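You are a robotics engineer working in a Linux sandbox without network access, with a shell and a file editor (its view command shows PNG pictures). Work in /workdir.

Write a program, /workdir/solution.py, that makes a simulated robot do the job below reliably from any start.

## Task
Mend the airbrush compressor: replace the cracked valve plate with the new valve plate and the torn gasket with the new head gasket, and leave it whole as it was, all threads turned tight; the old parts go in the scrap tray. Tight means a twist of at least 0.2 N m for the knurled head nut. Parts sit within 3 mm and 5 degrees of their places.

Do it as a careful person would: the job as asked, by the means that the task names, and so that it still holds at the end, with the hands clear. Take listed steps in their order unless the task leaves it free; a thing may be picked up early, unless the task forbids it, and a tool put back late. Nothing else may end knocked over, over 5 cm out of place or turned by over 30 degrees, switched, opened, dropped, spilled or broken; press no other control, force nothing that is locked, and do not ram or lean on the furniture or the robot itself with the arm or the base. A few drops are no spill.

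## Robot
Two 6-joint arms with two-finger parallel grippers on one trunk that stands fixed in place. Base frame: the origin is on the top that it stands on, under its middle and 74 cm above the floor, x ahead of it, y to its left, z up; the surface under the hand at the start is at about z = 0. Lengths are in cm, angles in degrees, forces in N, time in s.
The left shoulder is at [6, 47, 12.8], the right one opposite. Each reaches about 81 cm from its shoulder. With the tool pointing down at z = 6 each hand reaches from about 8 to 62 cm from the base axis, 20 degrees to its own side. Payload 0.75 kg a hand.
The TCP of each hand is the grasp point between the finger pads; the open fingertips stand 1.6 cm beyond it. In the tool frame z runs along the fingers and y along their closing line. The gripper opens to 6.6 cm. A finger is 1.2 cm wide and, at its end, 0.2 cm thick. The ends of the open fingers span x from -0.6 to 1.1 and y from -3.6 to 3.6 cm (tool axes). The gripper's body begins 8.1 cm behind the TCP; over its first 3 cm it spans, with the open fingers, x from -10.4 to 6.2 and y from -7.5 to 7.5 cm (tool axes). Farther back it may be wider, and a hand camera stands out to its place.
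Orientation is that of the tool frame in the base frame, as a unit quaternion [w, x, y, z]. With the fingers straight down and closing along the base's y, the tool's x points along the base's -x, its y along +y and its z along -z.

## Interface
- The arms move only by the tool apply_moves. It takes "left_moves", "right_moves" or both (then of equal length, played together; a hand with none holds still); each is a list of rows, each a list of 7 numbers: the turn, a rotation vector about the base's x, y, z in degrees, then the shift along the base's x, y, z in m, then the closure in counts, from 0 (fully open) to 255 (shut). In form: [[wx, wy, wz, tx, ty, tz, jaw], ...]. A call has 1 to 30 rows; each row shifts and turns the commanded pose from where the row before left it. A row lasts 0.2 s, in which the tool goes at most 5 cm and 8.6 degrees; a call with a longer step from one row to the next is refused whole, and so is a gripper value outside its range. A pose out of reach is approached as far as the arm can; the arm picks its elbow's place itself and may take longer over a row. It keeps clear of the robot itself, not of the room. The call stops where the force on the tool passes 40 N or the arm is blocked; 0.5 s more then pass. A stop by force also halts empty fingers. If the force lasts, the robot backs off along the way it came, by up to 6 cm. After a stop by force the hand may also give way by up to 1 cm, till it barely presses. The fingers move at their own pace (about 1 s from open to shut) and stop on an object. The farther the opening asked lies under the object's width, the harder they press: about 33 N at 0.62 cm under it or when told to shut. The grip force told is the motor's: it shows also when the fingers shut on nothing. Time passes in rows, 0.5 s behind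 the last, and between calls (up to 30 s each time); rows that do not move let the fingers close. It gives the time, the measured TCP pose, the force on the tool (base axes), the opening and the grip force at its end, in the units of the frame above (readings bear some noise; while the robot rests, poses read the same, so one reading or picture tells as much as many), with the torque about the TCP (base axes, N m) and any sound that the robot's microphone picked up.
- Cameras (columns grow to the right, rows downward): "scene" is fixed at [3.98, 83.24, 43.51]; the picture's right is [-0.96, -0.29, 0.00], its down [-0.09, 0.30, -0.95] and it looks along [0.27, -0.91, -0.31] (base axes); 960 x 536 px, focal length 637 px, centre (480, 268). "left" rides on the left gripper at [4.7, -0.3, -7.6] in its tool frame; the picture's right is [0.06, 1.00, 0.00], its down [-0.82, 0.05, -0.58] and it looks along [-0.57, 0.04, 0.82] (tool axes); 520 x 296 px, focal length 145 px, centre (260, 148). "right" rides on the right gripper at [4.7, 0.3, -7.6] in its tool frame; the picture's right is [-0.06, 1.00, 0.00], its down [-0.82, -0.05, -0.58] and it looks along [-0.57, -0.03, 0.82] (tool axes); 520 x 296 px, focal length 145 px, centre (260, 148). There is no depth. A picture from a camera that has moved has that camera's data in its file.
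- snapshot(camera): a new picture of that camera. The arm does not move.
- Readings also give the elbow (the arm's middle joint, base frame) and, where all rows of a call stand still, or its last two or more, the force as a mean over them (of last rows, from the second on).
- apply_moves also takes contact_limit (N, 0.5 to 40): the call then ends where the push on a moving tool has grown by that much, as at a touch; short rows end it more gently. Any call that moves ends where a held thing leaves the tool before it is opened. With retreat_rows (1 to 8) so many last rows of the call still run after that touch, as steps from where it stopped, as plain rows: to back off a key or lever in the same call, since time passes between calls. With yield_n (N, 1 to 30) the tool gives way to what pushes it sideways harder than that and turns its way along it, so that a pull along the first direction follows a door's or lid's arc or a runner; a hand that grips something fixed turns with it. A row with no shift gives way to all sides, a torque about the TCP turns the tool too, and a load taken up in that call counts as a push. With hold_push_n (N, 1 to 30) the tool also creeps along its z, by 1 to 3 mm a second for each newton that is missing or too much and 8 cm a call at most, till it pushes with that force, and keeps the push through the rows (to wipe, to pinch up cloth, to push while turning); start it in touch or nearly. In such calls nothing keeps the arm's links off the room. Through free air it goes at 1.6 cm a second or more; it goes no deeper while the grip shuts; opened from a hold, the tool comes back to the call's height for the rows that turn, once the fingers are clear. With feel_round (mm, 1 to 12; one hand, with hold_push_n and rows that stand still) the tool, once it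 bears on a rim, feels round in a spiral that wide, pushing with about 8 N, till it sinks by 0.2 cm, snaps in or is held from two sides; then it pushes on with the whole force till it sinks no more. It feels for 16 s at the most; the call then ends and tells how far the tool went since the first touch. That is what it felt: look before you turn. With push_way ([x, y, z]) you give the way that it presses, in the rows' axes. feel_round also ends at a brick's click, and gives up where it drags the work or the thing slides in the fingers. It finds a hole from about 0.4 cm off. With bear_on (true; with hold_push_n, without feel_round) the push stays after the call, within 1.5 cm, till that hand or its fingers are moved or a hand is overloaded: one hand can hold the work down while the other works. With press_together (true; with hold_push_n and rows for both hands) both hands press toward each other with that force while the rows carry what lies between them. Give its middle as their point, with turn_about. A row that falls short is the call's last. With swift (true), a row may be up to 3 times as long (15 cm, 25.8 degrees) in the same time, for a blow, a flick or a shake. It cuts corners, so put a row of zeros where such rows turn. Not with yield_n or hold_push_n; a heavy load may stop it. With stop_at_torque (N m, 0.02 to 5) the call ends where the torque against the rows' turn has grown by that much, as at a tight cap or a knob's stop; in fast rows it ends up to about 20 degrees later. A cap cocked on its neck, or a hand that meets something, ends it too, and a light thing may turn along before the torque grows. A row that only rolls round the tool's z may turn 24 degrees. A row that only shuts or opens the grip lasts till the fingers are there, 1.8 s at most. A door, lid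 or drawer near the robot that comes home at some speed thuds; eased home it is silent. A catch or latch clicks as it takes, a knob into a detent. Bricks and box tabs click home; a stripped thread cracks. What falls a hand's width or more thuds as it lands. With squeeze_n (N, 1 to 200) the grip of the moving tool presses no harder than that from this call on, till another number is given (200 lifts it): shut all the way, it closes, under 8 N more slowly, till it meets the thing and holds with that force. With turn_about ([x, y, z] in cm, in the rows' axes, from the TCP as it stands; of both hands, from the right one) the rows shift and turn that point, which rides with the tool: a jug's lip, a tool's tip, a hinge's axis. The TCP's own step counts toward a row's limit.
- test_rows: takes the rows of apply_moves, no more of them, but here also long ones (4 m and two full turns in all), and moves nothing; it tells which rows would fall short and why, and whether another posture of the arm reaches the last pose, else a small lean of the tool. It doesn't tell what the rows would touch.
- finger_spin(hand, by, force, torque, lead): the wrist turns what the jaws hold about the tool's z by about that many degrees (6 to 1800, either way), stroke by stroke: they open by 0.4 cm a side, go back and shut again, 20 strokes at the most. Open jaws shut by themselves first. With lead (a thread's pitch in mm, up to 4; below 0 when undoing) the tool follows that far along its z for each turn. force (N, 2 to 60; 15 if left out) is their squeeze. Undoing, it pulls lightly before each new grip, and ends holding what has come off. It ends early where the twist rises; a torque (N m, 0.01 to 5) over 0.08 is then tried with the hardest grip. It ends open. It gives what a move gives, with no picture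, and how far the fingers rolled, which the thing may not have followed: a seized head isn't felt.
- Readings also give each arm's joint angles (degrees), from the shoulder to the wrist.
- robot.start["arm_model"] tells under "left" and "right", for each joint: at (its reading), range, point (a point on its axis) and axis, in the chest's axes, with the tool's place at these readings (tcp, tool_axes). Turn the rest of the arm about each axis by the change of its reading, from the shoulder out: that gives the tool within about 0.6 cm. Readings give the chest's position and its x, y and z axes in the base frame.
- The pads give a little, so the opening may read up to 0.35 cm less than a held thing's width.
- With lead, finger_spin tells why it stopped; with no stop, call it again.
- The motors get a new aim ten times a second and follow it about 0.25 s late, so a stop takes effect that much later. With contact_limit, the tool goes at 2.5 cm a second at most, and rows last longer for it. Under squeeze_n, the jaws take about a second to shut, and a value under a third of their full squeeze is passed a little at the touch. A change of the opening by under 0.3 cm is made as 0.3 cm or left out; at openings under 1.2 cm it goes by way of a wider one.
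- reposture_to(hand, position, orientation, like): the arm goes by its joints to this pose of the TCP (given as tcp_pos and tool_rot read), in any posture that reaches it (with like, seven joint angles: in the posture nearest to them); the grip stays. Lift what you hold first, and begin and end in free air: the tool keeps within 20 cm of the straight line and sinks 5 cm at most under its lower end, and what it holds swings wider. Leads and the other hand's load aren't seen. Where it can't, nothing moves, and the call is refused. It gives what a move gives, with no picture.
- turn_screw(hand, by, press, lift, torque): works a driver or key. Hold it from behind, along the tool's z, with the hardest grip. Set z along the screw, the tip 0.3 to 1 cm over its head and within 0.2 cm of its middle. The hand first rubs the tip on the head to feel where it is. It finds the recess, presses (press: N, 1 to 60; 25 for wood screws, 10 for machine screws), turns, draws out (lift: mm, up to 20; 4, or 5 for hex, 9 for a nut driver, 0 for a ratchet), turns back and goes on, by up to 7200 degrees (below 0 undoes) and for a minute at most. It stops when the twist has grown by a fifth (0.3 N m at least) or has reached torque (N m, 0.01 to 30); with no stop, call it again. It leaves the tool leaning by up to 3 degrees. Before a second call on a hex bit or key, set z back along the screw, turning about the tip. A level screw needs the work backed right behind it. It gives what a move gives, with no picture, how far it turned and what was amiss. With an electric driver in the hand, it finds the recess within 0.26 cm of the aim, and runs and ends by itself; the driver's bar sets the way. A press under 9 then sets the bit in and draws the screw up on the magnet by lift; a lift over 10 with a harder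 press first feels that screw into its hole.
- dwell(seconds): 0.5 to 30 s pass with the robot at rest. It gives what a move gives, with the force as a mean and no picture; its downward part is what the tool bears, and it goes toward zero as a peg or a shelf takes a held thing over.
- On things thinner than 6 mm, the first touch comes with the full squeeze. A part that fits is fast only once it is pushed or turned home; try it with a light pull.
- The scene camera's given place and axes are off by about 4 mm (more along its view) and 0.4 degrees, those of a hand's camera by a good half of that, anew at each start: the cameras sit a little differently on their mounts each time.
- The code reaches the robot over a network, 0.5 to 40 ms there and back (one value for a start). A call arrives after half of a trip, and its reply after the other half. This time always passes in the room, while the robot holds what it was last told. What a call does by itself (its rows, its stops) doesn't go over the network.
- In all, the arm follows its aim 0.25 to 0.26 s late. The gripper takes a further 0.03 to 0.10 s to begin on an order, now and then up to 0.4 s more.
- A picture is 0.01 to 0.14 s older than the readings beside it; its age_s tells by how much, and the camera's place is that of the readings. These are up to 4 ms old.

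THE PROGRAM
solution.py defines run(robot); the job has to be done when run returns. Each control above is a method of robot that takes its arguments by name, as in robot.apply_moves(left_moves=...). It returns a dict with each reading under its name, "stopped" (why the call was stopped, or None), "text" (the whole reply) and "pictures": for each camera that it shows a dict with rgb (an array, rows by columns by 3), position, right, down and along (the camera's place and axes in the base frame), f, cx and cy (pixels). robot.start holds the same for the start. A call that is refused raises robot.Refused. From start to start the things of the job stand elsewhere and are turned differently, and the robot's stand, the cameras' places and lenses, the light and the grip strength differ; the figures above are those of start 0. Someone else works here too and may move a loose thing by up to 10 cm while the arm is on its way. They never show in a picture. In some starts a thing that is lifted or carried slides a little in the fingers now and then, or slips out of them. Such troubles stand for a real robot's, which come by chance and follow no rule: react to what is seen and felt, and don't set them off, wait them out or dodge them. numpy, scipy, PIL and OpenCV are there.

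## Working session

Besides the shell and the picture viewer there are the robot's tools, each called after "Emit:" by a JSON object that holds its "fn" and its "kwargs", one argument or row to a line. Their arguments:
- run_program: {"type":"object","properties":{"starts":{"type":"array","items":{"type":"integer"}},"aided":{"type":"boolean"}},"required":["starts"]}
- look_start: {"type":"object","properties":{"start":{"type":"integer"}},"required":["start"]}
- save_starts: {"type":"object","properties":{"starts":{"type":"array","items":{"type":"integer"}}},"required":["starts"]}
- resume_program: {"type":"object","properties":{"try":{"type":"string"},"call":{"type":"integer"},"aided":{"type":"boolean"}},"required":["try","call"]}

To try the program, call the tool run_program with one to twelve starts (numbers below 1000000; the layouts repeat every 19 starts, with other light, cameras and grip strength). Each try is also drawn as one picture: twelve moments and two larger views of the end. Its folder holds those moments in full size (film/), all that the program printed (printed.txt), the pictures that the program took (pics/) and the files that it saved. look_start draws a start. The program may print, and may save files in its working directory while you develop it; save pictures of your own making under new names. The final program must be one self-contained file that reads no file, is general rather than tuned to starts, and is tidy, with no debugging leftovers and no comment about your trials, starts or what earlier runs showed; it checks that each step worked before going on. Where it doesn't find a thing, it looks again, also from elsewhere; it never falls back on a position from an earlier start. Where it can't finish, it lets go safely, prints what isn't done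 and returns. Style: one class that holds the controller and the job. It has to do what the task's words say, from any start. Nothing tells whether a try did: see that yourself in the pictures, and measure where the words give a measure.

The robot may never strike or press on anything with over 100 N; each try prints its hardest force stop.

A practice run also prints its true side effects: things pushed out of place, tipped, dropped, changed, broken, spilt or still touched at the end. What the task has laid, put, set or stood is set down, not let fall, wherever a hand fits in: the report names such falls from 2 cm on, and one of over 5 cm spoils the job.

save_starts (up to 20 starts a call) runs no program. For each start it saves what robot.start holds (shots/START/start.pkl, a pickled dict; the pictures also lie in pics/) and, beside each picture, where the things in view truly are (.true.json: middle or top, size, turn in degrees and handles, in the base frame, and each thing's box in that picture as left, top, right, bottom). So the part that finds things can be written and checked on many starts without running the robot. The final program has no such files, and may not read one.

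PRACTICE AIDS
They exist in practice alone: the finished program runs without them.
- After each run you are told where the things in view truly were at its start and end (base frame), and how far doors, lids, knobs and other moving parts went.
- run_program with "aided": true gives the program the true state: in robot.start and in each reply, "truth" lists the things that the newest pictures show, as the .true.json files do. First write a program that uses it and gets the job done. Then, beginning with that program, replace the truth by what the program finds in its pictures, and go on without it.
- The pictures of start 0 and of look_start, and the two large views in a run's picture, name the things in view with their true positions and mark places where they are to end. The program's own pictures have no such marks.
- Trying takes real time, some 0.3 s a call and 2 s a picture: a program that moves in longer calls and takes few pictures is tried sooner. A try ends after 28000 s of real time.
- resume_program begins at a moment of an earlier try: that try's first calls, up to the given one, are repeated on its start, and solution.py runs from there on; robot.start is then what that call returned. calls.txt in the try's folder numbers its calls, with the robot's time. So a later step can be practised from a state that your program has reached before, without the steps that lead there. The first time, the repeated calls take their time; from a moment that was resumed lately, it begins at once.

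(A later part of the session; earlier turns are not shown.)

```bash
cd /workdir; sed -n 800,1180p solution.py
```

```text
    def reachable(self, hand, tool):
        """The tool leant outward about its TCP as far as the arm needs to reach it."""
        for _ in range(60):
            line = self.arm_line(hand, tool)
            if norm(line) <= REACH + .1 and self.bend(hand, tool) < 123:
                break
            tool = pose(tool[:3, 3], .5 * np.cross(line, [0, 0, 1]) / norm(line[:2])) @ pose(-tool[:3, 3]) @ tool
        return tool

    @staticmethod
    def stance(hand, tool):
        """A tool pose as x, y, z, its lean about x and y, and its yaw off the arm's bearing."""
        lean = np.cross([0, 0, -1], tool[:3, 2])
        lean *= tilt_of(tool @ DOWN) / max(norm(lean), 1e-9)
        yaw = bearing((pose(turn=-lean) @ tool @ DOWN)[:, 0]) - bearing(tool[:3, 3] - SHOULDER[hand])
        return np.r_[tool[:3, 3], lean[:2], wrap(yaw)]

    @staticmethod
    def from_stance(hand, stance):
        yaw = stance[5] + bearing(np.subtract(stance[:3], SHOULDER[hand]))
        return pose(stance[:3], (*stance[3:5], 0)) @ flat(0, 0, yaw) @ DOWN

    def wrist_yaw(self, hand):
        """The last joint's angle, counter-clockwise from above."""
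        return self.joints(hand)[5] * (1 if hand == 'left' else -1)

    def obstacles(self, without=()):
        """Upright blocks: the way into their frame, their lower and upper x and y, and their top."""
        blocks = [(np.eye(4), (-5.5, -5.5), (5.5, 5.5), 9), (np.eye(4), (-20, -4), (2.5, 4), 18)]    # the trunk
        if self.located:        # a lost part may lie on the studs' tips
            frame = inv(self.where('compressor'))
            blocks.append((frame, (-4.8, -3), (4.8, 3), STUD_TIP + (3.5 if self.lost else .1)))
            blocks += [(frame, body.min(0)[:2] - .6, body.max(0)[:2] + .6, body[:, 2].max() + .1) for body, *_ in BODY]
        for name in self.borne_by('table') + self.borne_by('astray'):
            if name not in without:
                frame = flat(0, 0, -bearing(self.where(name)[:, 1]))
                corners = moved(frame, self.corners(name))
                blocks.append((frame, corners.min(0)[:2], corners.max(0)[:2], corners[:, 2].max()))
        return blocks

    def hand_points(self, hand, tool, opening, carrying=True):
        """Points on the underside of the fingers, the hand, the forearm and what is held."""
        half = opening / 2
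        points = [lattice((-.7, 1.2), (-half - out, half + out), (z,)) for out, z in ((.3, 1.6), (2, -1.2), (4, -4))]
        points += [PALM, lattice((-4, 4), (-4, 4), (-15,))]
        for name in self.borne_by(hand) * carrying:
            x, y = np.array(PARTS[name][:2]) / 2
            points.append(moved(self.things[name][1], lattice((-x, 0, x), (-y, y), (0,))))
        forearm = SHOULDER[hand] + np.linspace(.5, 1, 9)[:, None] * self.arm_line(hand, tool) - [0, 0, 4]
        return np.vstack([moved(tool, np.vstack(points)), forearm])

    @staticmethod
    def intrusion(points, blocks, margin):
        """How far the points have to rise to be over all blocks that they come that near."""
        depth = -np.inf
        for frame, low, high, top in blocks:
            within = moved(frame, points)[:, :2]
            within = ((within > np.subtract(low, margin)) & (within < np.add(high, margin))).all(1)
            depth = max(depth, top - points[within, 2].min(initial=np.inf))
        return depth

    def travel(self, hand, goal, descend=True):
        """Goes to a true tool pose: straight up, over all that is in the way, and straight down if it is to descend."""
        start, end = self.stance(hand, self.tool(hand)), self.stance(hand, goal)
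        start[5] = self.wrist_yaw(hand) + wrap(start[5] - self.wrist_yaw(hand))
        way = end - start
        path = np.linspace(start, end, int(max(norm(way[:3]) / 2.8, norm(way[3:]) / 7)) + 2)
        blocks = self.obstacles() + [(np.eye(4), (-99, -99), (99, 99), 2.6)]
        needed = []
        for stance in path:
            points = self.hand_points(hand, self.from_stance(hand, stance), self.reading[hand + '_grip_width'])
            needed.append(stance[2] + max(0, self.intrusion(points, blocks, 2.5) + self.clearance))
        path[:, 2] = (needed - 1.2 * norm(path[:, None, :2] - path[:, :2], axis=2)).max(1)
        rise, fall = (np.linspace(a, b, int(abs(a[2] - b[2]) / 2) + 2) for a, b in ((start, path[0]), (path[-1], end)))
        joints, aims = self.joints(hand), []
        for stance in (*rise[1:-1], *path[int(path[0, 2] < start[2] + .5):], *(fall[1:] if descend else ())):
            tool = self.reachable(hand, self.from_stance(hand, stance))
            joints = self.inverse(hand, tool, joints)
            aims.append(self.command_for(hand, tool, joints))
        stopped = self.play(hand, aims)
        self.clearance += 1.5 * bool(stopped)
        miss = twist_of(inv(tool) @ self.tool(hand))
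        if not stopped and (norm(miss[:3]) > 2 or norm(miss[3:]) > 2):     # the command is not where it was reckoned
            self.aim[hand] = self.command_for(hand, self.tool(hand), self.joints(hand))
            stopped = self.play(hand, aims[-1:]) if norm(miss[:3]) < 5 else 'out of reach'
        if stopped:
            raise LookupError(f'the {hand} arm did not arrive ({stopped})')

    def command_for(self, hand, tool, joints):
        """The command under which the arm, with its errors and its sag, comes to rest at a true tool pose."""
        sag = np.array([0, -.026 * norm(self.arm_line(hand, tool)[:2]), -.35, 0, 0, 0])
        return self.displacement(hand, joints, sag - self.state[self.share(hand)[:6]]) @ tool

    def reposture(self, hand, goal):
        """Goes by the joints, in free air; afterwards the commanded pose is known exactly."""
        x, y, z, w = Rotation.from_matrix(goal[:3, :3]).as_quat().tolist()
        self.reading = self.robot.reposture_to(hand=hand, position=goal[:3, 3].tolist(), orientation=[w, x, y, z],
                                               like=[float(angle) for angle in self.reading[hand + '_joint angles']])
        self.aim[hand] = goal

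    def nudge(self, hand, goal, rise, slack=0., lean=True):
        """One step: shifts the command up or down and toward the upright line through the goal.

        With slack the hand is guided by something, and sideways errors up to that size are let be.
        """
        now, aim = self.tool(hand), self.aim[hand]
        goal = self.reachable(hand, raised(goal, now[2, 3] + rise - goal[2, 3]))
        miss, turn = np.r_[goal[:2, 3] - now[:2, 3], 0], turn_of(goal @ inv(now))
        if slack:
            shift = .4 * miss * max(0, 1 - slack / max(norm(miss), 1e-9))
        else:
            # The waist only turns once its command leads by its dead band.
            line = self.arm_line(hand, self.read_pose(hand))
            side = np.cross([0, 0, 1], line) / norm(line[:2])
            side *= np.sign(miss @ side)
            lead = (self.arm_line(hand, aim) - line) @ side
            shift = .7 * miss + side * max(0, .0042 * norm(line[:2]) - lead) * (miss @ side > .04)
        spin = (turn @ now[:3, 2]) * now[:3, 2]
        turn = .6 * spin * (norm(spin) > .3 + 10 * slack) + .7 * (turn - spin) * (norm(turn - spin) > (.5 if lean else 1.5))
        aim = pose(aim[:3, 3] + shift + [0, 0, rise], turn) @ pose(-aim[:3, 3]) @ aim
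        return self.play(hand, [aim, aim])

    def lower(self, hand, goal, until, longest=1., slack=0., lean=True):
        """Comes down on a tool pose until it is that far above it, or bears on something. Returns the height."""
        lowest, idle = np.inf, 0
        touch = TOUCH / -goal[2, 2]         # the more the hand leans, the more of the wrist's friction shows as force
        while True:
            height = self.tool(hand)[2, 3] - goal[2, 3]
            if height < lowest - .06:
                lowest, idle = height, 0
            if height < until + .07:
                return height
            if idle > (.5 if height < .3 else 1.2) or self.reading[hand + '_wrist_force'][2] > touch:
                self.play(hand, [raised(self.aim[hand], idle + .1)])
                return height
            step = np.clip(.45 * (height - max(until, 0)), .15, longest)
            if self.nudge(hand, goal, -step, slack, lean and height - max(until, 0) > .5):
                return height
            idle += step

    def settle(self, hand, goal, within, rise=None):
        """Brings the hand that near a tool pose or, rising by given steps, that near the upright line through it."""
        lead = self.aim[hand] - self.tool(hand)
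        for tolerance in within * np.linspace(1, 2, 8):     # sticking joints may not allow what is asked at first
            miss = goal[:3, 3] - self.tool(hand)[:3, 3]
            held = norm((self.aim[hand] - self.tool(hand) - lead)[:2, 3]) > 1.3
            if norm(miss * [1, 1, .35 * (rise is None)]) > tolerance and not held:
                self.nudge(hand, goal, .7 * miss[2] if rise is None else rise, lean=False)

    def lift(self, hand, by, slack=0.):
        """Rises straight up. False if something holds the hand down."""
        goal = self.tool(hand)
        highest, idle = -np.inf, 0
        while True:
            height = self.tool(hand)[2, 3] - goal[2, 3]
            if height > highest + .15:
                highest, idle = height, 0
            if height > by - .3:
                return True
            if idle > 2 or self.nudge(hand, goal, .7, slack, False):
                return False
            idle += .7

    def stand_aside(self, hand):
        rest = self.from_stance(hand, (30, .94 * SHOULDER[hand][1], 28, 0, 0, 0))
        if norm(self.tool(hand)[:3, 3] - rest[:3, 3]) > 5:
            self.travel(hand, rest)
            self.reposture(hand, self.aim[hand])

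    def take_turn(self, hand):
        """Makes room for a hand."""
        self.stand_aside(HANDS[1 - HANDS.index(hand)])

    @staticmethod
    def nearest(place):
        """The hands, the nearer one first."""
        return sorted(HANDS, key=lambda hand: norm(place[:2, 3] - SHOULDER[hand][:2]))

    # ---------------------------------------------------------------- finding things

    @staticmethod
    def outlooks(hand):
        """Tool poses from which a hand's camera sees its half of the table."""
        side = np.sign(SHOULDER[hand][1])
        return [pose((x, y * side, 31), (0, lean, 0)) @ DOWN for x, y, lean in ((22, 26, 18), (25, 20, 0), (38, 20, 0))]

    def views(self, hand, place, height, yaws):
        """Pictures of a place from above it, or from as near as the hand gets."""
        line = (np.clip(place[0, 3], 16, 42), place[1, 3]) - SHOULDER[hand][:2]
        span = np.sqrt((REACH - 1) ** 2 - (height + WRIST - SHOULDER[hand][2]) ** 2)
        spot = SHOULDER[hand][:2] + line * np.clip(norm(line) - 2, 18, span) / norm(line)
        for yaw in yaws:
            self.take_turn(hand)
            self.set_opening(hand, OPEN)
            self.travel(hand, self.from_stance(hand, (*spot, height, 0, 0, yaw)), False)
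            yield self.look(hand)

    def survey(self):
        """Finds the compressor, learns both arms' errors from it, and finds the spares, the tray and free room."""
        pictures = []
        for hand in HANDS:
            self.reposture(hand, self.outlooks(hand)[0])
        for hand in HANDS:
            for outlook in self.outlooks(hand):
                self.travel(hand, outlook)
                pictures.append(self.look(hand))
            self.gauge(pictures[-3:])
        if not self.search(pictures, 'compressor'):
            self.hunt('compressor')
        for hand in self.nearest(self.where('compressor'))[::-1]:
            sights = 0
            for picture in self.views(hand, self.where('compressor'), 25, (0, 50, 100, -50, -100)):
                sights += self.sight(picture, 'compressor', span=24) or self.search([picture], 'compressor')
            if sights < 2:
                raise RuntimeError(f'the {hand} camera does not make out the compressor')
        for picture in pictures:
            self.chart(picture)
        for name in (*SPARES, 'scrap tray'):
            if not self.search(pictures, name):
                self.hunt(name)

    def sweep(self, near):
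        """Pictures all round from above a place, then from all over the table: three from each station."""
        stations = [flat(x, y) for x in (14, 36) for y in (-52, -18, 18, 52)]
        for station in sorted([near] + stations, key=lambda station: norm((station - near)[:2, 3])):
            yield list(self.views(self.nearest(station)[0], station, 26, (0, 120, -120)))

    def hunt(self, name, near=flat(30, 0)):
        """Looks all over the table for a thing that stands level."""
        if not any(self.search(pictures, name) for pictures in self.sweep(near)):
            raise RuntimeError(f'the {name} is nowhere to be seen')

    def review(self, name):
        """Finds the tray or the compressor afresh, from high above."""
        last = self.where(name)
        views = self.views(self.nearest(last)[0], last, 28, (0, 90, -90))
        if not any(self.search([picture], name, last[:2, 3], 24) for picture in views):
            self.hunt(name, last)

    def retrieve(self, name):
        """Finds a lost part, however it lies: first on the studs if it was near them, then all over the table."""
        bearer, last = self.things[name][0], self.where(name)
        if norm(last[:2, 3] - self.state[24:26]) < 14 and (last[2, 3] > 10 or bearer == 'compressor'):
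            self.review('compressor')
            if bearer != 'compressor':
                self.note(name, 'compressor', self.destination(name, 'fit'))
            pictures = []
            for picture in self.views(self.nearest(self.where(name))[0], self.where(name), 25, (0, 70, -70)):
                if self.sits(picture, name):
                    return
                pictures.append(picture)
            seat = self.where(name)
            if any(self.identify(pictures, name, guess) for guess in (raised(seat, STUD_TIP - seat[2, 3]), seat)):
                return
        self.note(name, 'table', raised(last, -last[2, 3]))
        tried = []
        for pictures in self.sweep(last):
            suspects = sorted((found for picture in pictures for found in self.suspects(picture, name)),
                              key=lambda found: -found[0])
            for score, guess in suspects[:6]:
                if score > .2 and all(norm((guess - other)[:3, 3]) > 3 for other in tried):
                    tried.append(guess)
                    views = self.views(self.nearest(guess)[0], guess, max(14, guess[2, 3] + 8), (0, 70, -70))
                    if self.identify(list(views), name, guess):
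                        return
        raise RuntimeError(f'the {name} is nowhere to be seen')

    def is_seated(self, name, place):
        off = twist_of(inv(self.destination(name, 'fit')) @ place)
        return norm(off[:2]) < .4 and abs(off[2]) < .35 + THREAD * (name in NUTS) and tilt_of(place) < 5

    def sits(self, picture, name):
        """Whether the picture shows a part of the compressor in its place."""
        noted = self.things[name]
        seen = self.sight(picture, 'compressor') and self.sight(picture, name) > self.proof(name)
        place, self.things[name] = self.where(name), noted
        return seen and self.is_seated(name, place)

    def confirm(self, picture, name, tolerance=2.):
        """Makes sure that a thing is about where it was taken to be, and notes exactly where."""
        before = self.where(name)
        match = self.sight(picture, name)
        if match < (MATCH if name == 'compressor' else SURE) and name not in self.borne_by('astray'):
            match = self.search([picture], name, before[:2, 3], 16, max(MATCH, match + .08)) or match
        if not match:
            raise self.missed(name, 'is not seen')
        turn = norm(turn_of(inv(before) @ self.where(name)))
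        if norm((self.where(name) - before)[:2, 3]) > tolerance or (turn > 12 and not self.is_round(name)):
            raise LookupError(f'the {name} has moved')

    # ---------------------------------------------------------------- planning

    @staticmethod
    def hold(name, lean, yaw=0):
        """The tool's pose in a part's frame: across its middle, the fingertips near its underside."""
        part = PARTS[name]
        tips = part.spare + .6 * abs(np.sin(np.radians(lean)))
        beyond = (part.height / 2 - tips) / abs(np.cos(np.radians(lean)))   # how far they pass its middle
        depth = FINGERTIP - (max(beyond, .25) if part.length == part.width else beyond)
        return flat(0, 0, yaw, part.height / 2) @ pose(turn=(0, -lean, 0)) @ DOWN @ pose((0, 0, -depth))

    @staticmethod
    def headroom(place):
        """From how far above a part's place the hand comes down on it."""
        return max(STUD_TIP + 1.9 - place[2, 3], 2.8) if place[2, 3] > 10 else max(5.5 - place[2, 3], 4)

    @staticmethod
    def opening_for(name):
        return min(OPEN, PARTS[name].width + 1.6)

    def workable(self, hand, name, place, hold, margin):
        """The place, for a round part turned to suit, if the hand can work there with that hold; else None."""
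        places = [place]
        if self.is_round(name) and not (self.on_its_side(name) and tilt_of(place) > 75):
            outward = bearing(place[:3, 3] - SHOULDER[hand]) - bearing(place[:, 0])
            places = [pose(place[:3, 3], (0, 0, outward + off)) @ pose(-place[:3, 3]) @ place
                      for off in (0, 30, -30, 60, -60, 90, -90, 140, -140, 180)]
        blocks = self.obstacles((name, 'scrap tray') if self.in_tray(place[:3, 3]) else (name,))
        on_studs = place[2, 3] > STUD_TIP - 8 and (abs((inv(self.where('compressor')) @ place)[:2, 3]) < [4.8, 3]).all()
        for place in places:
            tool = place @ hold
            lines = [self.arm_line(hand, raised(tool, height)) for height in (0, self.headroom(place))]
            spare = max(margin, 0) * (place[2, 3] < 10)
            inmost = min(norm(lines[0][:2]), norm(tool[:2, 3] - SHOULDER[hand][:2]) + 1.5)
            if (norm(lines[1]) > REACH - spare or inmost < CLOSEST + margin or not 15 < self.bend(hand, tool) < 120
                    or abs(self.stance(hand, tool)[5]) > 155 - 5 * spare or moved(tool, PALM)[:, 2].min() < 1.2
                    or any(norm(twist_of(inv(snag) @ tool) / np.repeat([2, 15], 3)) < 1 for snag in self.snags)):
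                continue
            points = self.hand_points(hand, raised(tool, max(0, -place[2, 3])), self.opening_for(name), False)
            if on_studs or self.intrusion(points, blocks, margin) < .3 - .3 * margin:
                return place
        return None

    def in_tray(self, points):
        return (abs(moved(inv(self.where('scrap tray')), points)) < [9.5, 7.5, 3]).all()

    def holds(self, hand, name, steepest, margin, aside):
        """The ways in which a hand can take a part, the most upright first: its hold and the part's pose to suit."""
        start = self.where(name)
        if name in self.borne_by(hand):
            return [(inv(self.things[name][1]), start)]
        if self.on_its_side(name):
            ways = [(self.hold(name, lean * sign, 90 - 90 * sign), start @ flat(0, 0, spin))
                    for lean in (64, 56, 76, 90) for spin in (0, 25, -25) for sign in (1, -1)]
        elif self.upside_down(name) and steepest == LIMITS[0][0]:       # by one end, to be tipped over the other
            ways = [(flat(min(1.8 - PARTS[name].length / 2, 0), 0) @ self.hold(name, 134 * sign, 90 - 90 * sign),
                     start @ flat(0, 0, spin)) for spin in (0, 180) for sign in (1, -1)]
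        else:
            leans = sorted(range(-steepest, steepest + 1, 4), key=lambda lean: abs(lean - .1))
            shifts, yaws = ((0,), (0,)) if self.is_round(name) else (sorted({0, aside, -aside}, key=abs), (0, 180))
            face = self.turned(name, np.eye(4), (180 * self.upside_down(name), 0, 0))
            ways = [(face @ flat(x, 0) @ self.hold(name, lean, yaw), start)
                    for lean in leans for x in shifts for yaw in yaws]
        ways = [(hold, self.workable(hand, name, place, hold, margin)) for hold, place in ways]
        return [way for way in ways if way[1] is not None]

    def plan(self, hand, name, holds, end):
        """The best of these holds with which the hand can bring a part to a place: hold, start and end; or None."""
        def awkwardness(way):
            hold, start = way
            upper = start if start[2, 3] > end[2, 3] else end
            backward = not self.is_round(name) and abs(self.stance(hand, upper @ hold)[5]) > 90
            return round(abs(wrap(tilt_of(hold @ DOWN), 180))), backward

        for hold, start in sorted(holds, key=awkwardness):
            last = self.workable(hand, name, self.laid(name, hold, end), hold, .7 if name in self.borne_by(hand) else MARGIN)
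            if last is not None:
                return hold, start, last
        return None

    def laid(self, name, hold, place):
        """How a part held in that way is let go: level, or stood on its edge so that it topples the right way up."""
        lean, edge = tilt_of(hold @ DOWN), PARTS[name].length / 2
        if lean > 138:          # it stays upside down for now
            return self.turned(name, place, (180, 0, 0))
        tip = (lean > 50) * max(lean - (32 if self.is_round(name) else 60), 0)
        return place @ pose((edge, 0, 0), (0, tip, 0)) @ flat(-edge, 0)

    def spots(self, name, hands):
        """Free places on the table where these hands may lay a part down, the handiest first."""
        free = self.free.copy()
```

```bash
cd /workdir; sed -n 1180,1554p solution.py
```

```text
        free = self.free.copy()
        for frame, low, high, _ in self.obstacles((name,)):
            within = moved(frame, GRID)[..., :2]
            free &= ((within < low) | (within > high)).any(-1)
        room = cv2.distanceTransform(np.pad(free, 1).astype('u1'), cv2.DIST_L2, 5)[1:-1:3, 1:-1:3] * CELL
        points, needed = GRID[::3, ::3, :2], 3.5 if self.is_round(name) else 5.5
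        reach = np.array([norm(points - SHOULDER[hand][:2], axis=-1) for hand in hands])
        cost = 4 * np.maximum(needed + 2 - room, 0) + 2 * np.maximum(reach.max(0) - 44, 0)
        cost += .3 * norm(points - self.where('compressor')[:2, 3], axis=-1) + .3 * np.maximum(points[..., 0] - 25, 0)
        if len(hands) == 1:     # the middle is kept for passing parts from hand to hand
            cost += 2 * np.maximum(16 - abs(points[..., 1]), 0)
        usable = (room > needed) & (reach.max(0) < 62) & (reach.min(0) > CLOSEST + 2)
        return points[usable][np.argsort(cost[usable])][:60]

    def destination(self, name, errand):
        if errand == 'fit':
            return self.where('compressor') @ raised(self.seat(name), THREAD * (name in NUTS))
        taken = [self.things[other][1][0, 3] for other in self.borne_by('scrap tray')]
        return self.where('scrap tray') @ flat(np.copysign(3.4, -taken[0]) if taken else 3.2, 0, 90, .4)

    def route(self, name, errand):
        """The next leg of an errand ('park', 'fit' or 'scrap'): its hand, its plan and what it does; or None."""
        start, bearer = self.where(name), self.things[name][0]
        hands = [bearer] if bearer in HANDS else self.nearest(start)
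        yaw = bearing(start[:, 0])
        if errand == 'park' or bearer == 'astray':
            for limits in LIMITS:
                for hand in hands:
                    holds = self.holds(hand, name, *limits)
                    for spot in self.spots(name, [hand]):
                        for turn in (0, 45, -45, 90)[:1 if self.is_round(name) else 4]:
                            plan = self.plan(hand, name, holds, flat(*spot, yaw + turn))
                            around = [flat(*spot, yaw + turn + quarter) for quarter in (0, 90, -90)]
                            if plan and (tilt_of(plan[2]) < 138 or self.onward(hand, name, plan[2], around, LIMITS[0][0])):
                                return hand, plan, 'park'
            return None
        end = self.destination(name, errand)
        ends = [end] if errand == 'fit' else [end, end @ flat(0, 0, 180)]
        for limits in LIMITS:
            holds = {hand: self.holds(hand, name, *limits) for hand in hands}
            for hand in sorted(hands, key=self.nearest(end).index):
                for end in ends:
                    plan = self.plan(hand, name, holds[hand], end)
                    if plan:
                        return hand, plan, errand
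            giver, taker = max(hands, key=lambda hand: bool(holds[hand])), self.nearest(end)[0]
            for spot in self.spots(name, (giver, taker)):
                for turn in (-90, -60, -120, -30, -150, 0):
                    relay = flat(*spot, yaw + wrap(turn - yaw, 180))
                    plan = self.plan(giver, name, holds[giver], relay)
                    if plan and self.onward(taker, name, relay, ends, limits[0]):
                        return giver, plan, 'park'
        return None

    def onward(self, hand, name, start, ends, steepest):
        """Whether the hand could go on with a part once it lies at start."""
        before, self.things[name] = self.things[name], ('table', start)
        holds = self.holds(hand, name, steepest, MARGIN, 0)
        self.things[name] = before
        return any(self.plan(hand, name, holds, end) for end in ends)

    # ---------------------------------------------------------------- handling parts

    def carry(self, name, errand):
        """Does an errand with a part, in as many legs as it takes."""
        for _ in range(4):
            if self.things[name][0] == {'park': 'table', 'fit': 'compressor', 'scrap': 'scrap tray'}[errand]:
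                return
            route = self.route(name, errand)
            if not route:
                self.draw_out(name)
                raise self.missed(name, 'had to be drawn into the open')
            hand, (hold, start, end), leg = route
            self.take_turn(hand)
            if name not in self.borne_by(hand):
                self.note(name, self.things[name][0], start)
                self.pick(hand, name, hold)
            {'park': self.set_down, 'fit': self.put_on_studs, 'scrap': self.put_in_tray}[leg](hand, name, end)
        raise LookupError(f'the {name} has not got to its place')

    def draw_out(self, name):
        """Draws a part that lies too near the compressor away from it, under the shut fingertips."""
        top, frame = self.middle(name, self.where(name)) + [0, 0, PARTS[name].height / 2], self.where('compressor')
        along, across, height = moved(inv(frame), top)
        if self.things[name][0] not in ('table', 'astray') or abs(along) > 20 or abs(across) > 16 or height > 6:
            raise RuntimeError(f'neither hand can bring the {name} any further')
        away = np.sign(across) * frame[:3, 1]
        hand = self.nearest(pose(top + 15 * away))[0]
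        tool = self.from_stance(hand, (*top, *np.cross([0, 0, 20], away)[:2], 0)) @ pose((0, 0, -FINGERTIP))
        self.take_turn(hand)
        self.set_opening(hand, .1)
        self.travel(hand, raised(tool, 3))
        self.lower(hand, tool, -1.5)
        self.play(hand, [pose(way * away - [0, 0, .8]) @ self.aim[hand] for way in np.linspace(0, 4.5, 10)])
        self.lift(hand, 3)

    def pick(self, hand, name, hold):
        bearer, high = self.things[name][0], self.where(name)[2, 3] > 10
        landmark = 'compressor' if bearer == 'compressor' else name
        doubt = .4 * (bearer == 'astray')       # about its height
        self.set_opening(hand, self.opening_for(name))
        self.travel(hand, raised(self.where(name) @ hold, self.headroom(self.where(name))))
        self.confirm(self.look(hand), landmark)
        self.lower(hand, self.level(name) @ hold, PARTS[name].height + .9)
        self.confirm(self.look(hand), landmark, .7)
        goal = self.level(name) @ hold
        height = self.lower(hand, goal, -doubt)
        if height > .7 + doubt:
            self.snags += [goal] * (bearer != 'compressor')
            raise self.missed(name, 'is not free for the fingers')
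        self.settle(hand, goal, .2, 0)
        self.lower(hand, goal, max(height, -doubt) + .12, lean=False)      # the hand may have sprung up again
        self.shut(hand, name)
        grip = twist_of(inv(goal) @ self.tool(hand))
        noted = self.things[name]
        self.things[name] = (hand, inv(hold @ pose(grip[:3] * [1, 0, 1], grip[3:] * [0, 1, 0])))
        if not self.lift(hand, self.headroom(self.where(name)) if high else 1.5, .06 * high):
            self.lower(hand, self.frame(bearer) @ noted[1] @ hold, 0, slack=.1)
            self.things[name] = noted
            if name in NUTS and high:           # it is still on its thread
                self.wind(name, max(-self.wound[name], 0))
            raise LookupError(f'the {name} does not come off')
        self.sight(self.look(hand), name)

    def level(self, name):
        """A thing's pose, taken as level unless it plainly is not."""
        place = self.where(name)
        return place if tilt_of(place) > 4 else flat(*place[:2, 3], bearing(place[:, 0]), place[2, 3])

    def tool_for(self, name, place):
        """The tool pose that puts the held part at that place."""
        return place @ inv(self.things[name][1])

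    def let_go(self, hand, name, bearer, place, room):
        tool = self.tool_for(name, place)
        self.note(name, bearer, place)
        self.open_to(hand, PARTS[name].width + room)
        self.settle(hand, tool, .2, .05)
        self.lift(hand, PARTS[name].height + 1.5)

    def set_down(self, hand, name, place, in_tray=False):
        self.travel(hand, raised(self.tool_for(name, place), 3.5))
        self.sight(self.look(hand), name)
        if self.lower(hand, self.tool_for(name, place), -1) > (1.3 if in_tray else .8):
            self.free[norm(GRID - place[:3, 3], axis=-1) < 4] = False
            raise LookupError(f'something is in the way of the {name}')
        self.let_go(hand, name, 'table', self.level(name), .7 if in_tray else 1.4)
        if tilt_of(place) > 4:
            raise self.missed(name, 'has been left to topple')
        self.confirm(self.look(hand), name)

    def put_in_tray(self, hand, name, place):
        self.set_down(hand, name, place, True)
        if not self.scrapped(name):
            raise LookupError(f'the {name} is not in the tray')

    def scrapped(self, name):
        """Looks where the tray is now, and whether the part lies in it."""
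        self.review('scrap tray')
        if self.in_tray(self.corners(name)):
            self.note(name, 'scrap tray', self.where(name))
        return self.things[name][0] == 'scrap tray'

    def scrap(self, name):
        if not self.scrapped(name):
            self.carry(name, 'scrap')

    def put_on_studs(self, hand, name, place):
        """Brings the held part over the studs, feels it onto them, lets it down and checks that it sits."""
        seat = inv(self.where('compressor')) @ place
        entry = STUD_TIP - seat[2, 3]

        def goal(aside=(0, 0)):
            return self.tool_for(name, self.where('compressor') @ seat @ flat(*aside))

        def watch():
            picture = self.look(hand)
            self.sight(picture, name)
            self.confirm(picture, 'compressor')

        self.travel(hand, raised(goal(), entry + 1.9))
        for aside in PROBES:
            watch()
            self.lower(hand, goal(aside), entry + 1, .3)
            watch()
            self.lower(hand, goal(aside), entry + .45, .15, lean=False)
            watch()
            self.settle(hand, goal(aside), .05, -.03)
            height = self.lower(hand, goal(aside), entry - .7, .15, lean=False)
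            if self.is_round(name):
                holes = [(0, 0, 0)]
                if height > entry + .15:    # it hangs lower in the fingers than was thought
                    self.note(name, hand, raised(self.where(name), entry - height))
            else:
                holes = [(-STUD, 0, 0), (STUD, 0, 0)]
                self.sight(self.look(hand), name)
            if moved(self.where(name), holes)[:, 2].max() < STUD_TIP - .4:
                break
            self.lift(hand, 2.2)
        else:
            raise self.missed(name, 'does not go onto the studs')
        if self.lower(hand, goal(aside), -1, .7, .08, False) > .45:
            raise LookupError(f'the {name} sticks on the studs')
        self.let_go(hand, name, 'compressor', self.where('compressor') @ seat, 1.4)
        if not self.sits(self.look(hand), name):
            raise self.missed(name, 'is not seen in its place')

    # ---------------------------------------------------------------- turning nuts

    def reach_nut(self, name, way):
        """Sets the open fingers round a nut, wound back for a stroke. Returns the hand."""
        hand = self.nearest(self.where(name))[0]

        def goal(height=0):
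            middle = self.middle(name, self.where(name))
            tool = self.reachable(hand, self.from_stance(hand, (*middle + [0, 0, OVER_NUT], 0, 0, -160 * way)))
            return raised(pose(middle - tool[:3, 3] - OVER_NUT * tool[:3, 2]) @ tool, height)

        self.take_turn(hand)
        self.set_opening(hand, 4.2)
        self.travel(hand, goal(3.8))
        self.confirm(self.look(hand), 'compressor')
        self.lower(hand, goal(), 1.9)
        self.confirm(self.look(hand), 'compressor')
        if self.lower(hand, goal(), 0) > .4:
            raise self.missed(name, 'is not free for the fingers')
        self.settle(hand, goal(), .12)
        return hand

    def grip_nut(self, hand, name, squeeze):
        """Shuts the fingers on a nut, high enough for their tips not to catch on the cover."""
        self.shut(hand, name, squeeze)
        if self.tool(hand)[2, 3] < self.middle(name, self.where(name))[2] + OVER_NUT - .45:
            self.open_to(hand, 3.6)
            self.lift(hand, .55)
            self.shut(hand, name, squeeze)

    def roll(self, hand, by, stride=23., pitch=0., **options):
        """Rolls the tool counter-clockwise (seen from above) about its own axis, following a thread."""
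        angles = np.linspace(0, -by, int(abs(by) / stride) + 2)[1:]
        aims = [self.aim[hand] @ flat(0, 0, angle, pitch * angle / 360) for angle in angles]
        stopped = self.play(hand, aims, 23.9, **options)
        if stopped:
            raise LookupError(f'the {hand} hand did not finish its turn ({stopped})')

    def wind(self, name, by):
        """Notes that a nut has been turned clockwise."""
        self.wound[name] += by
        self.things[name] = ('compressor', raised(self.seat(name), THREAD * np.clip(1 - self.wound[name] / TURNS, 0, 1)))

    def rewind(self, hand, name, by, axis, within):
        """Opens the fingers, rolls them back and sets them round the nut's axis again."""
        if norm(self.tool(hand)[:2, 3] - axis) > .8:
            raise self.missed('compressor', 'has moved along with the nut')
        self.open_to(hand, 3.6)
        self.roll(hand, by)
        goal = self.tool(hand)
        goal[:3, 3] = *axis, self.middle(name, self.where(name))[2] + OVER_NUT
        self.settle(hand, goal, within)

    def twist(self, hand):
        """The torque against a clockwise roll, with the wrist's friction."""
        return -self.read_pose(hand)[:3, 2] @ self.reading[hand + '_ft_torque']

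    def unscrew(self, name):
        if self.things[name][0] == 'compressor' and self.wound[name] > -STROKE / 2:
            hand, hard = self.reach_nut(name, 1), 70        # the degrees that are turned with the hardest grip
            axis = self.tool(hand)[:2, 3]
            while self.wound[name] > -STROKE / 2:
                self.grip_nut(hand, name, 200 if hard else 15)
                if hard:
                    self.roll(hand, hard, 5, PITCH, stop_at_torque=.9)
                self.roll(hand, STROKE - hard, 23, PITCH, squeeze_n=15)
                self.wind(name, -STROKE)
                self.rewind(hand, name, -STROKE, axis, .22)
                hard = 0
            self.lift(hand, 2.5)
        self.carry(name, 'park')

    def stroke(self, hand, name, friction):
        """Turns a nut clockwise, by smaller steps the nearer its seat. True once it bears the full twist.

        The light compressor may turn along with a tight nut, so less twist is asked the longer the strain lasts.
        """
        self.grip_nut(hand, name, 10)
        track, steps, twists, strain = [], [], [0], 0
        while sum(steps) < STROKE:
            near = strain or self.wound[name] > .85 * TURNS
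            steps.append(min(1.5 if twists[-1] > .1 else 6 if near else 45, STROKE - sum(steps)))
            self.roll(hand, -steps[-1], 9, PITCH, squeeze_n=200 if near else 10)
            self.wind(name, steps[-1])
            track.append(self.tool(hand)[:2, 3])
            twists.append(self.twist(hand) - friction)
            strain += steps[-1] * (twists[-1] > .16)
            if min(twists[-2:]) > TIGHT - .002 * strain:
                return True
            if strain > 45 or self.reading[hand + '_grip_width'] < PARTS[name].width - .42:
                raise LookupError(f'the {name} is not held well enough')
        self.rewind(hand, name, STROKE, np.average(track, 0, steps), .12)      # the hand has circled round the axis
        return False

    def screw_on(self, name):
        if self.things[name][0] != 'compressor':
            self.wound[name] = 0
            self.carry(name, 'fit')
        hand, idling = self.reach_nut(name, -1), []
        for _ in range(5):
            self.roll(hand, -1.5)
            idling.append(self.twist(hand))
        while not self.stroke(hand, name, max(np.median(idling), .08)):
            if self.wound[name] > 1.5 * TURNS:      # a nut that fell may be upside down, and then takes no thread
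                self.carry(name, 'park')
                self.note(name, 'astray', self.turned(name, self.where(name), (180, 0, 0)))
                raise LookupError(f'the {name} does not get tight this way up')
        self.open_to(hand, 3.6)
        self.lift(hand, 2.5)
        if self.wound[name] < .6 * TURNS:
            self.unscrew(name)
            raise LookupError(f'the {name} jammed before it was down')
        self.wind(name, TURNS)
        self.sight(self.look(hand), 'compressor')
        self.stand_aside(hand)

    # ---------------------------------------------------------------- the job

    def steps(self):
        """What is to be done, in order: its wording, its method and that one's arguments."""
        return ([('look round', self.survey)]
                + [(f'take the {name} off', self.unscrew, name) for name in NUTS]
                + [(f'take the {name} off', self.carry, name, 'park') for name in SLEEVES + COVERS]
                + [(f'scrap the {name}', self.scrap, name) for name in SCRAP]
                + [(f'fit the {name}', self.carry, name, 'fit') for name in SPARES + COVERS[::-1] + SLEEVES]
                + [(f'screw the {name} tight', self.screw_on, name) for name in NUTS])

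    def free_hands(self):
        """Opens fingers that hold no part, and lays a held part down."""
        for hand in HANDS:
            if self.jaw[hand] == 255 and not self.borne_by(hand):
                self.open_to(hand, self.reading[hand + '_grip_width'] + 1.1)
            for name in self.borne_by(hand):
                place = inv(self.where('compressor')) @ self.where(name)
                if norm(place[:2, 3]) < 4:
                    self.lift(hand, self.headroom(place), .06)
                self.carry(name, 'park')

    def persist(self, step, *arguments):
        """Does a step; after a trouble frees the hands, finds what is lost and begins anew. True if it is done."""
        for _ in range(10):
            try:
                self.free_hands()
                while self.lost:
                    (self.review if self.lost[0] == 'compressor' else self.retrieve)(self.lost[0])
                    self.lost.pop(0)
                step(*arguments)
                return True
            except LookupError as trouble:
                print(f'Once more: {trouble}.')
            except (RuntimeError, self.robot.Refused) as trouble:
                print(f'Giving up: {trouble}.')
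                break
        self.lost.clear()
        return False

    def mend(self):
        steps = self.steps()
        while steps and self.persist(*steps[0][1:]):
            print(f'Done: {steps.pop(0)[0]}.')
        if steps:
            print(f'Not done: {", ".join(step[0] for step in steps)}.')
        for hand in HANDS:
            self.persist(self.stand_aside, hand)


def run(robot):
    Mender(robot).mend()
```

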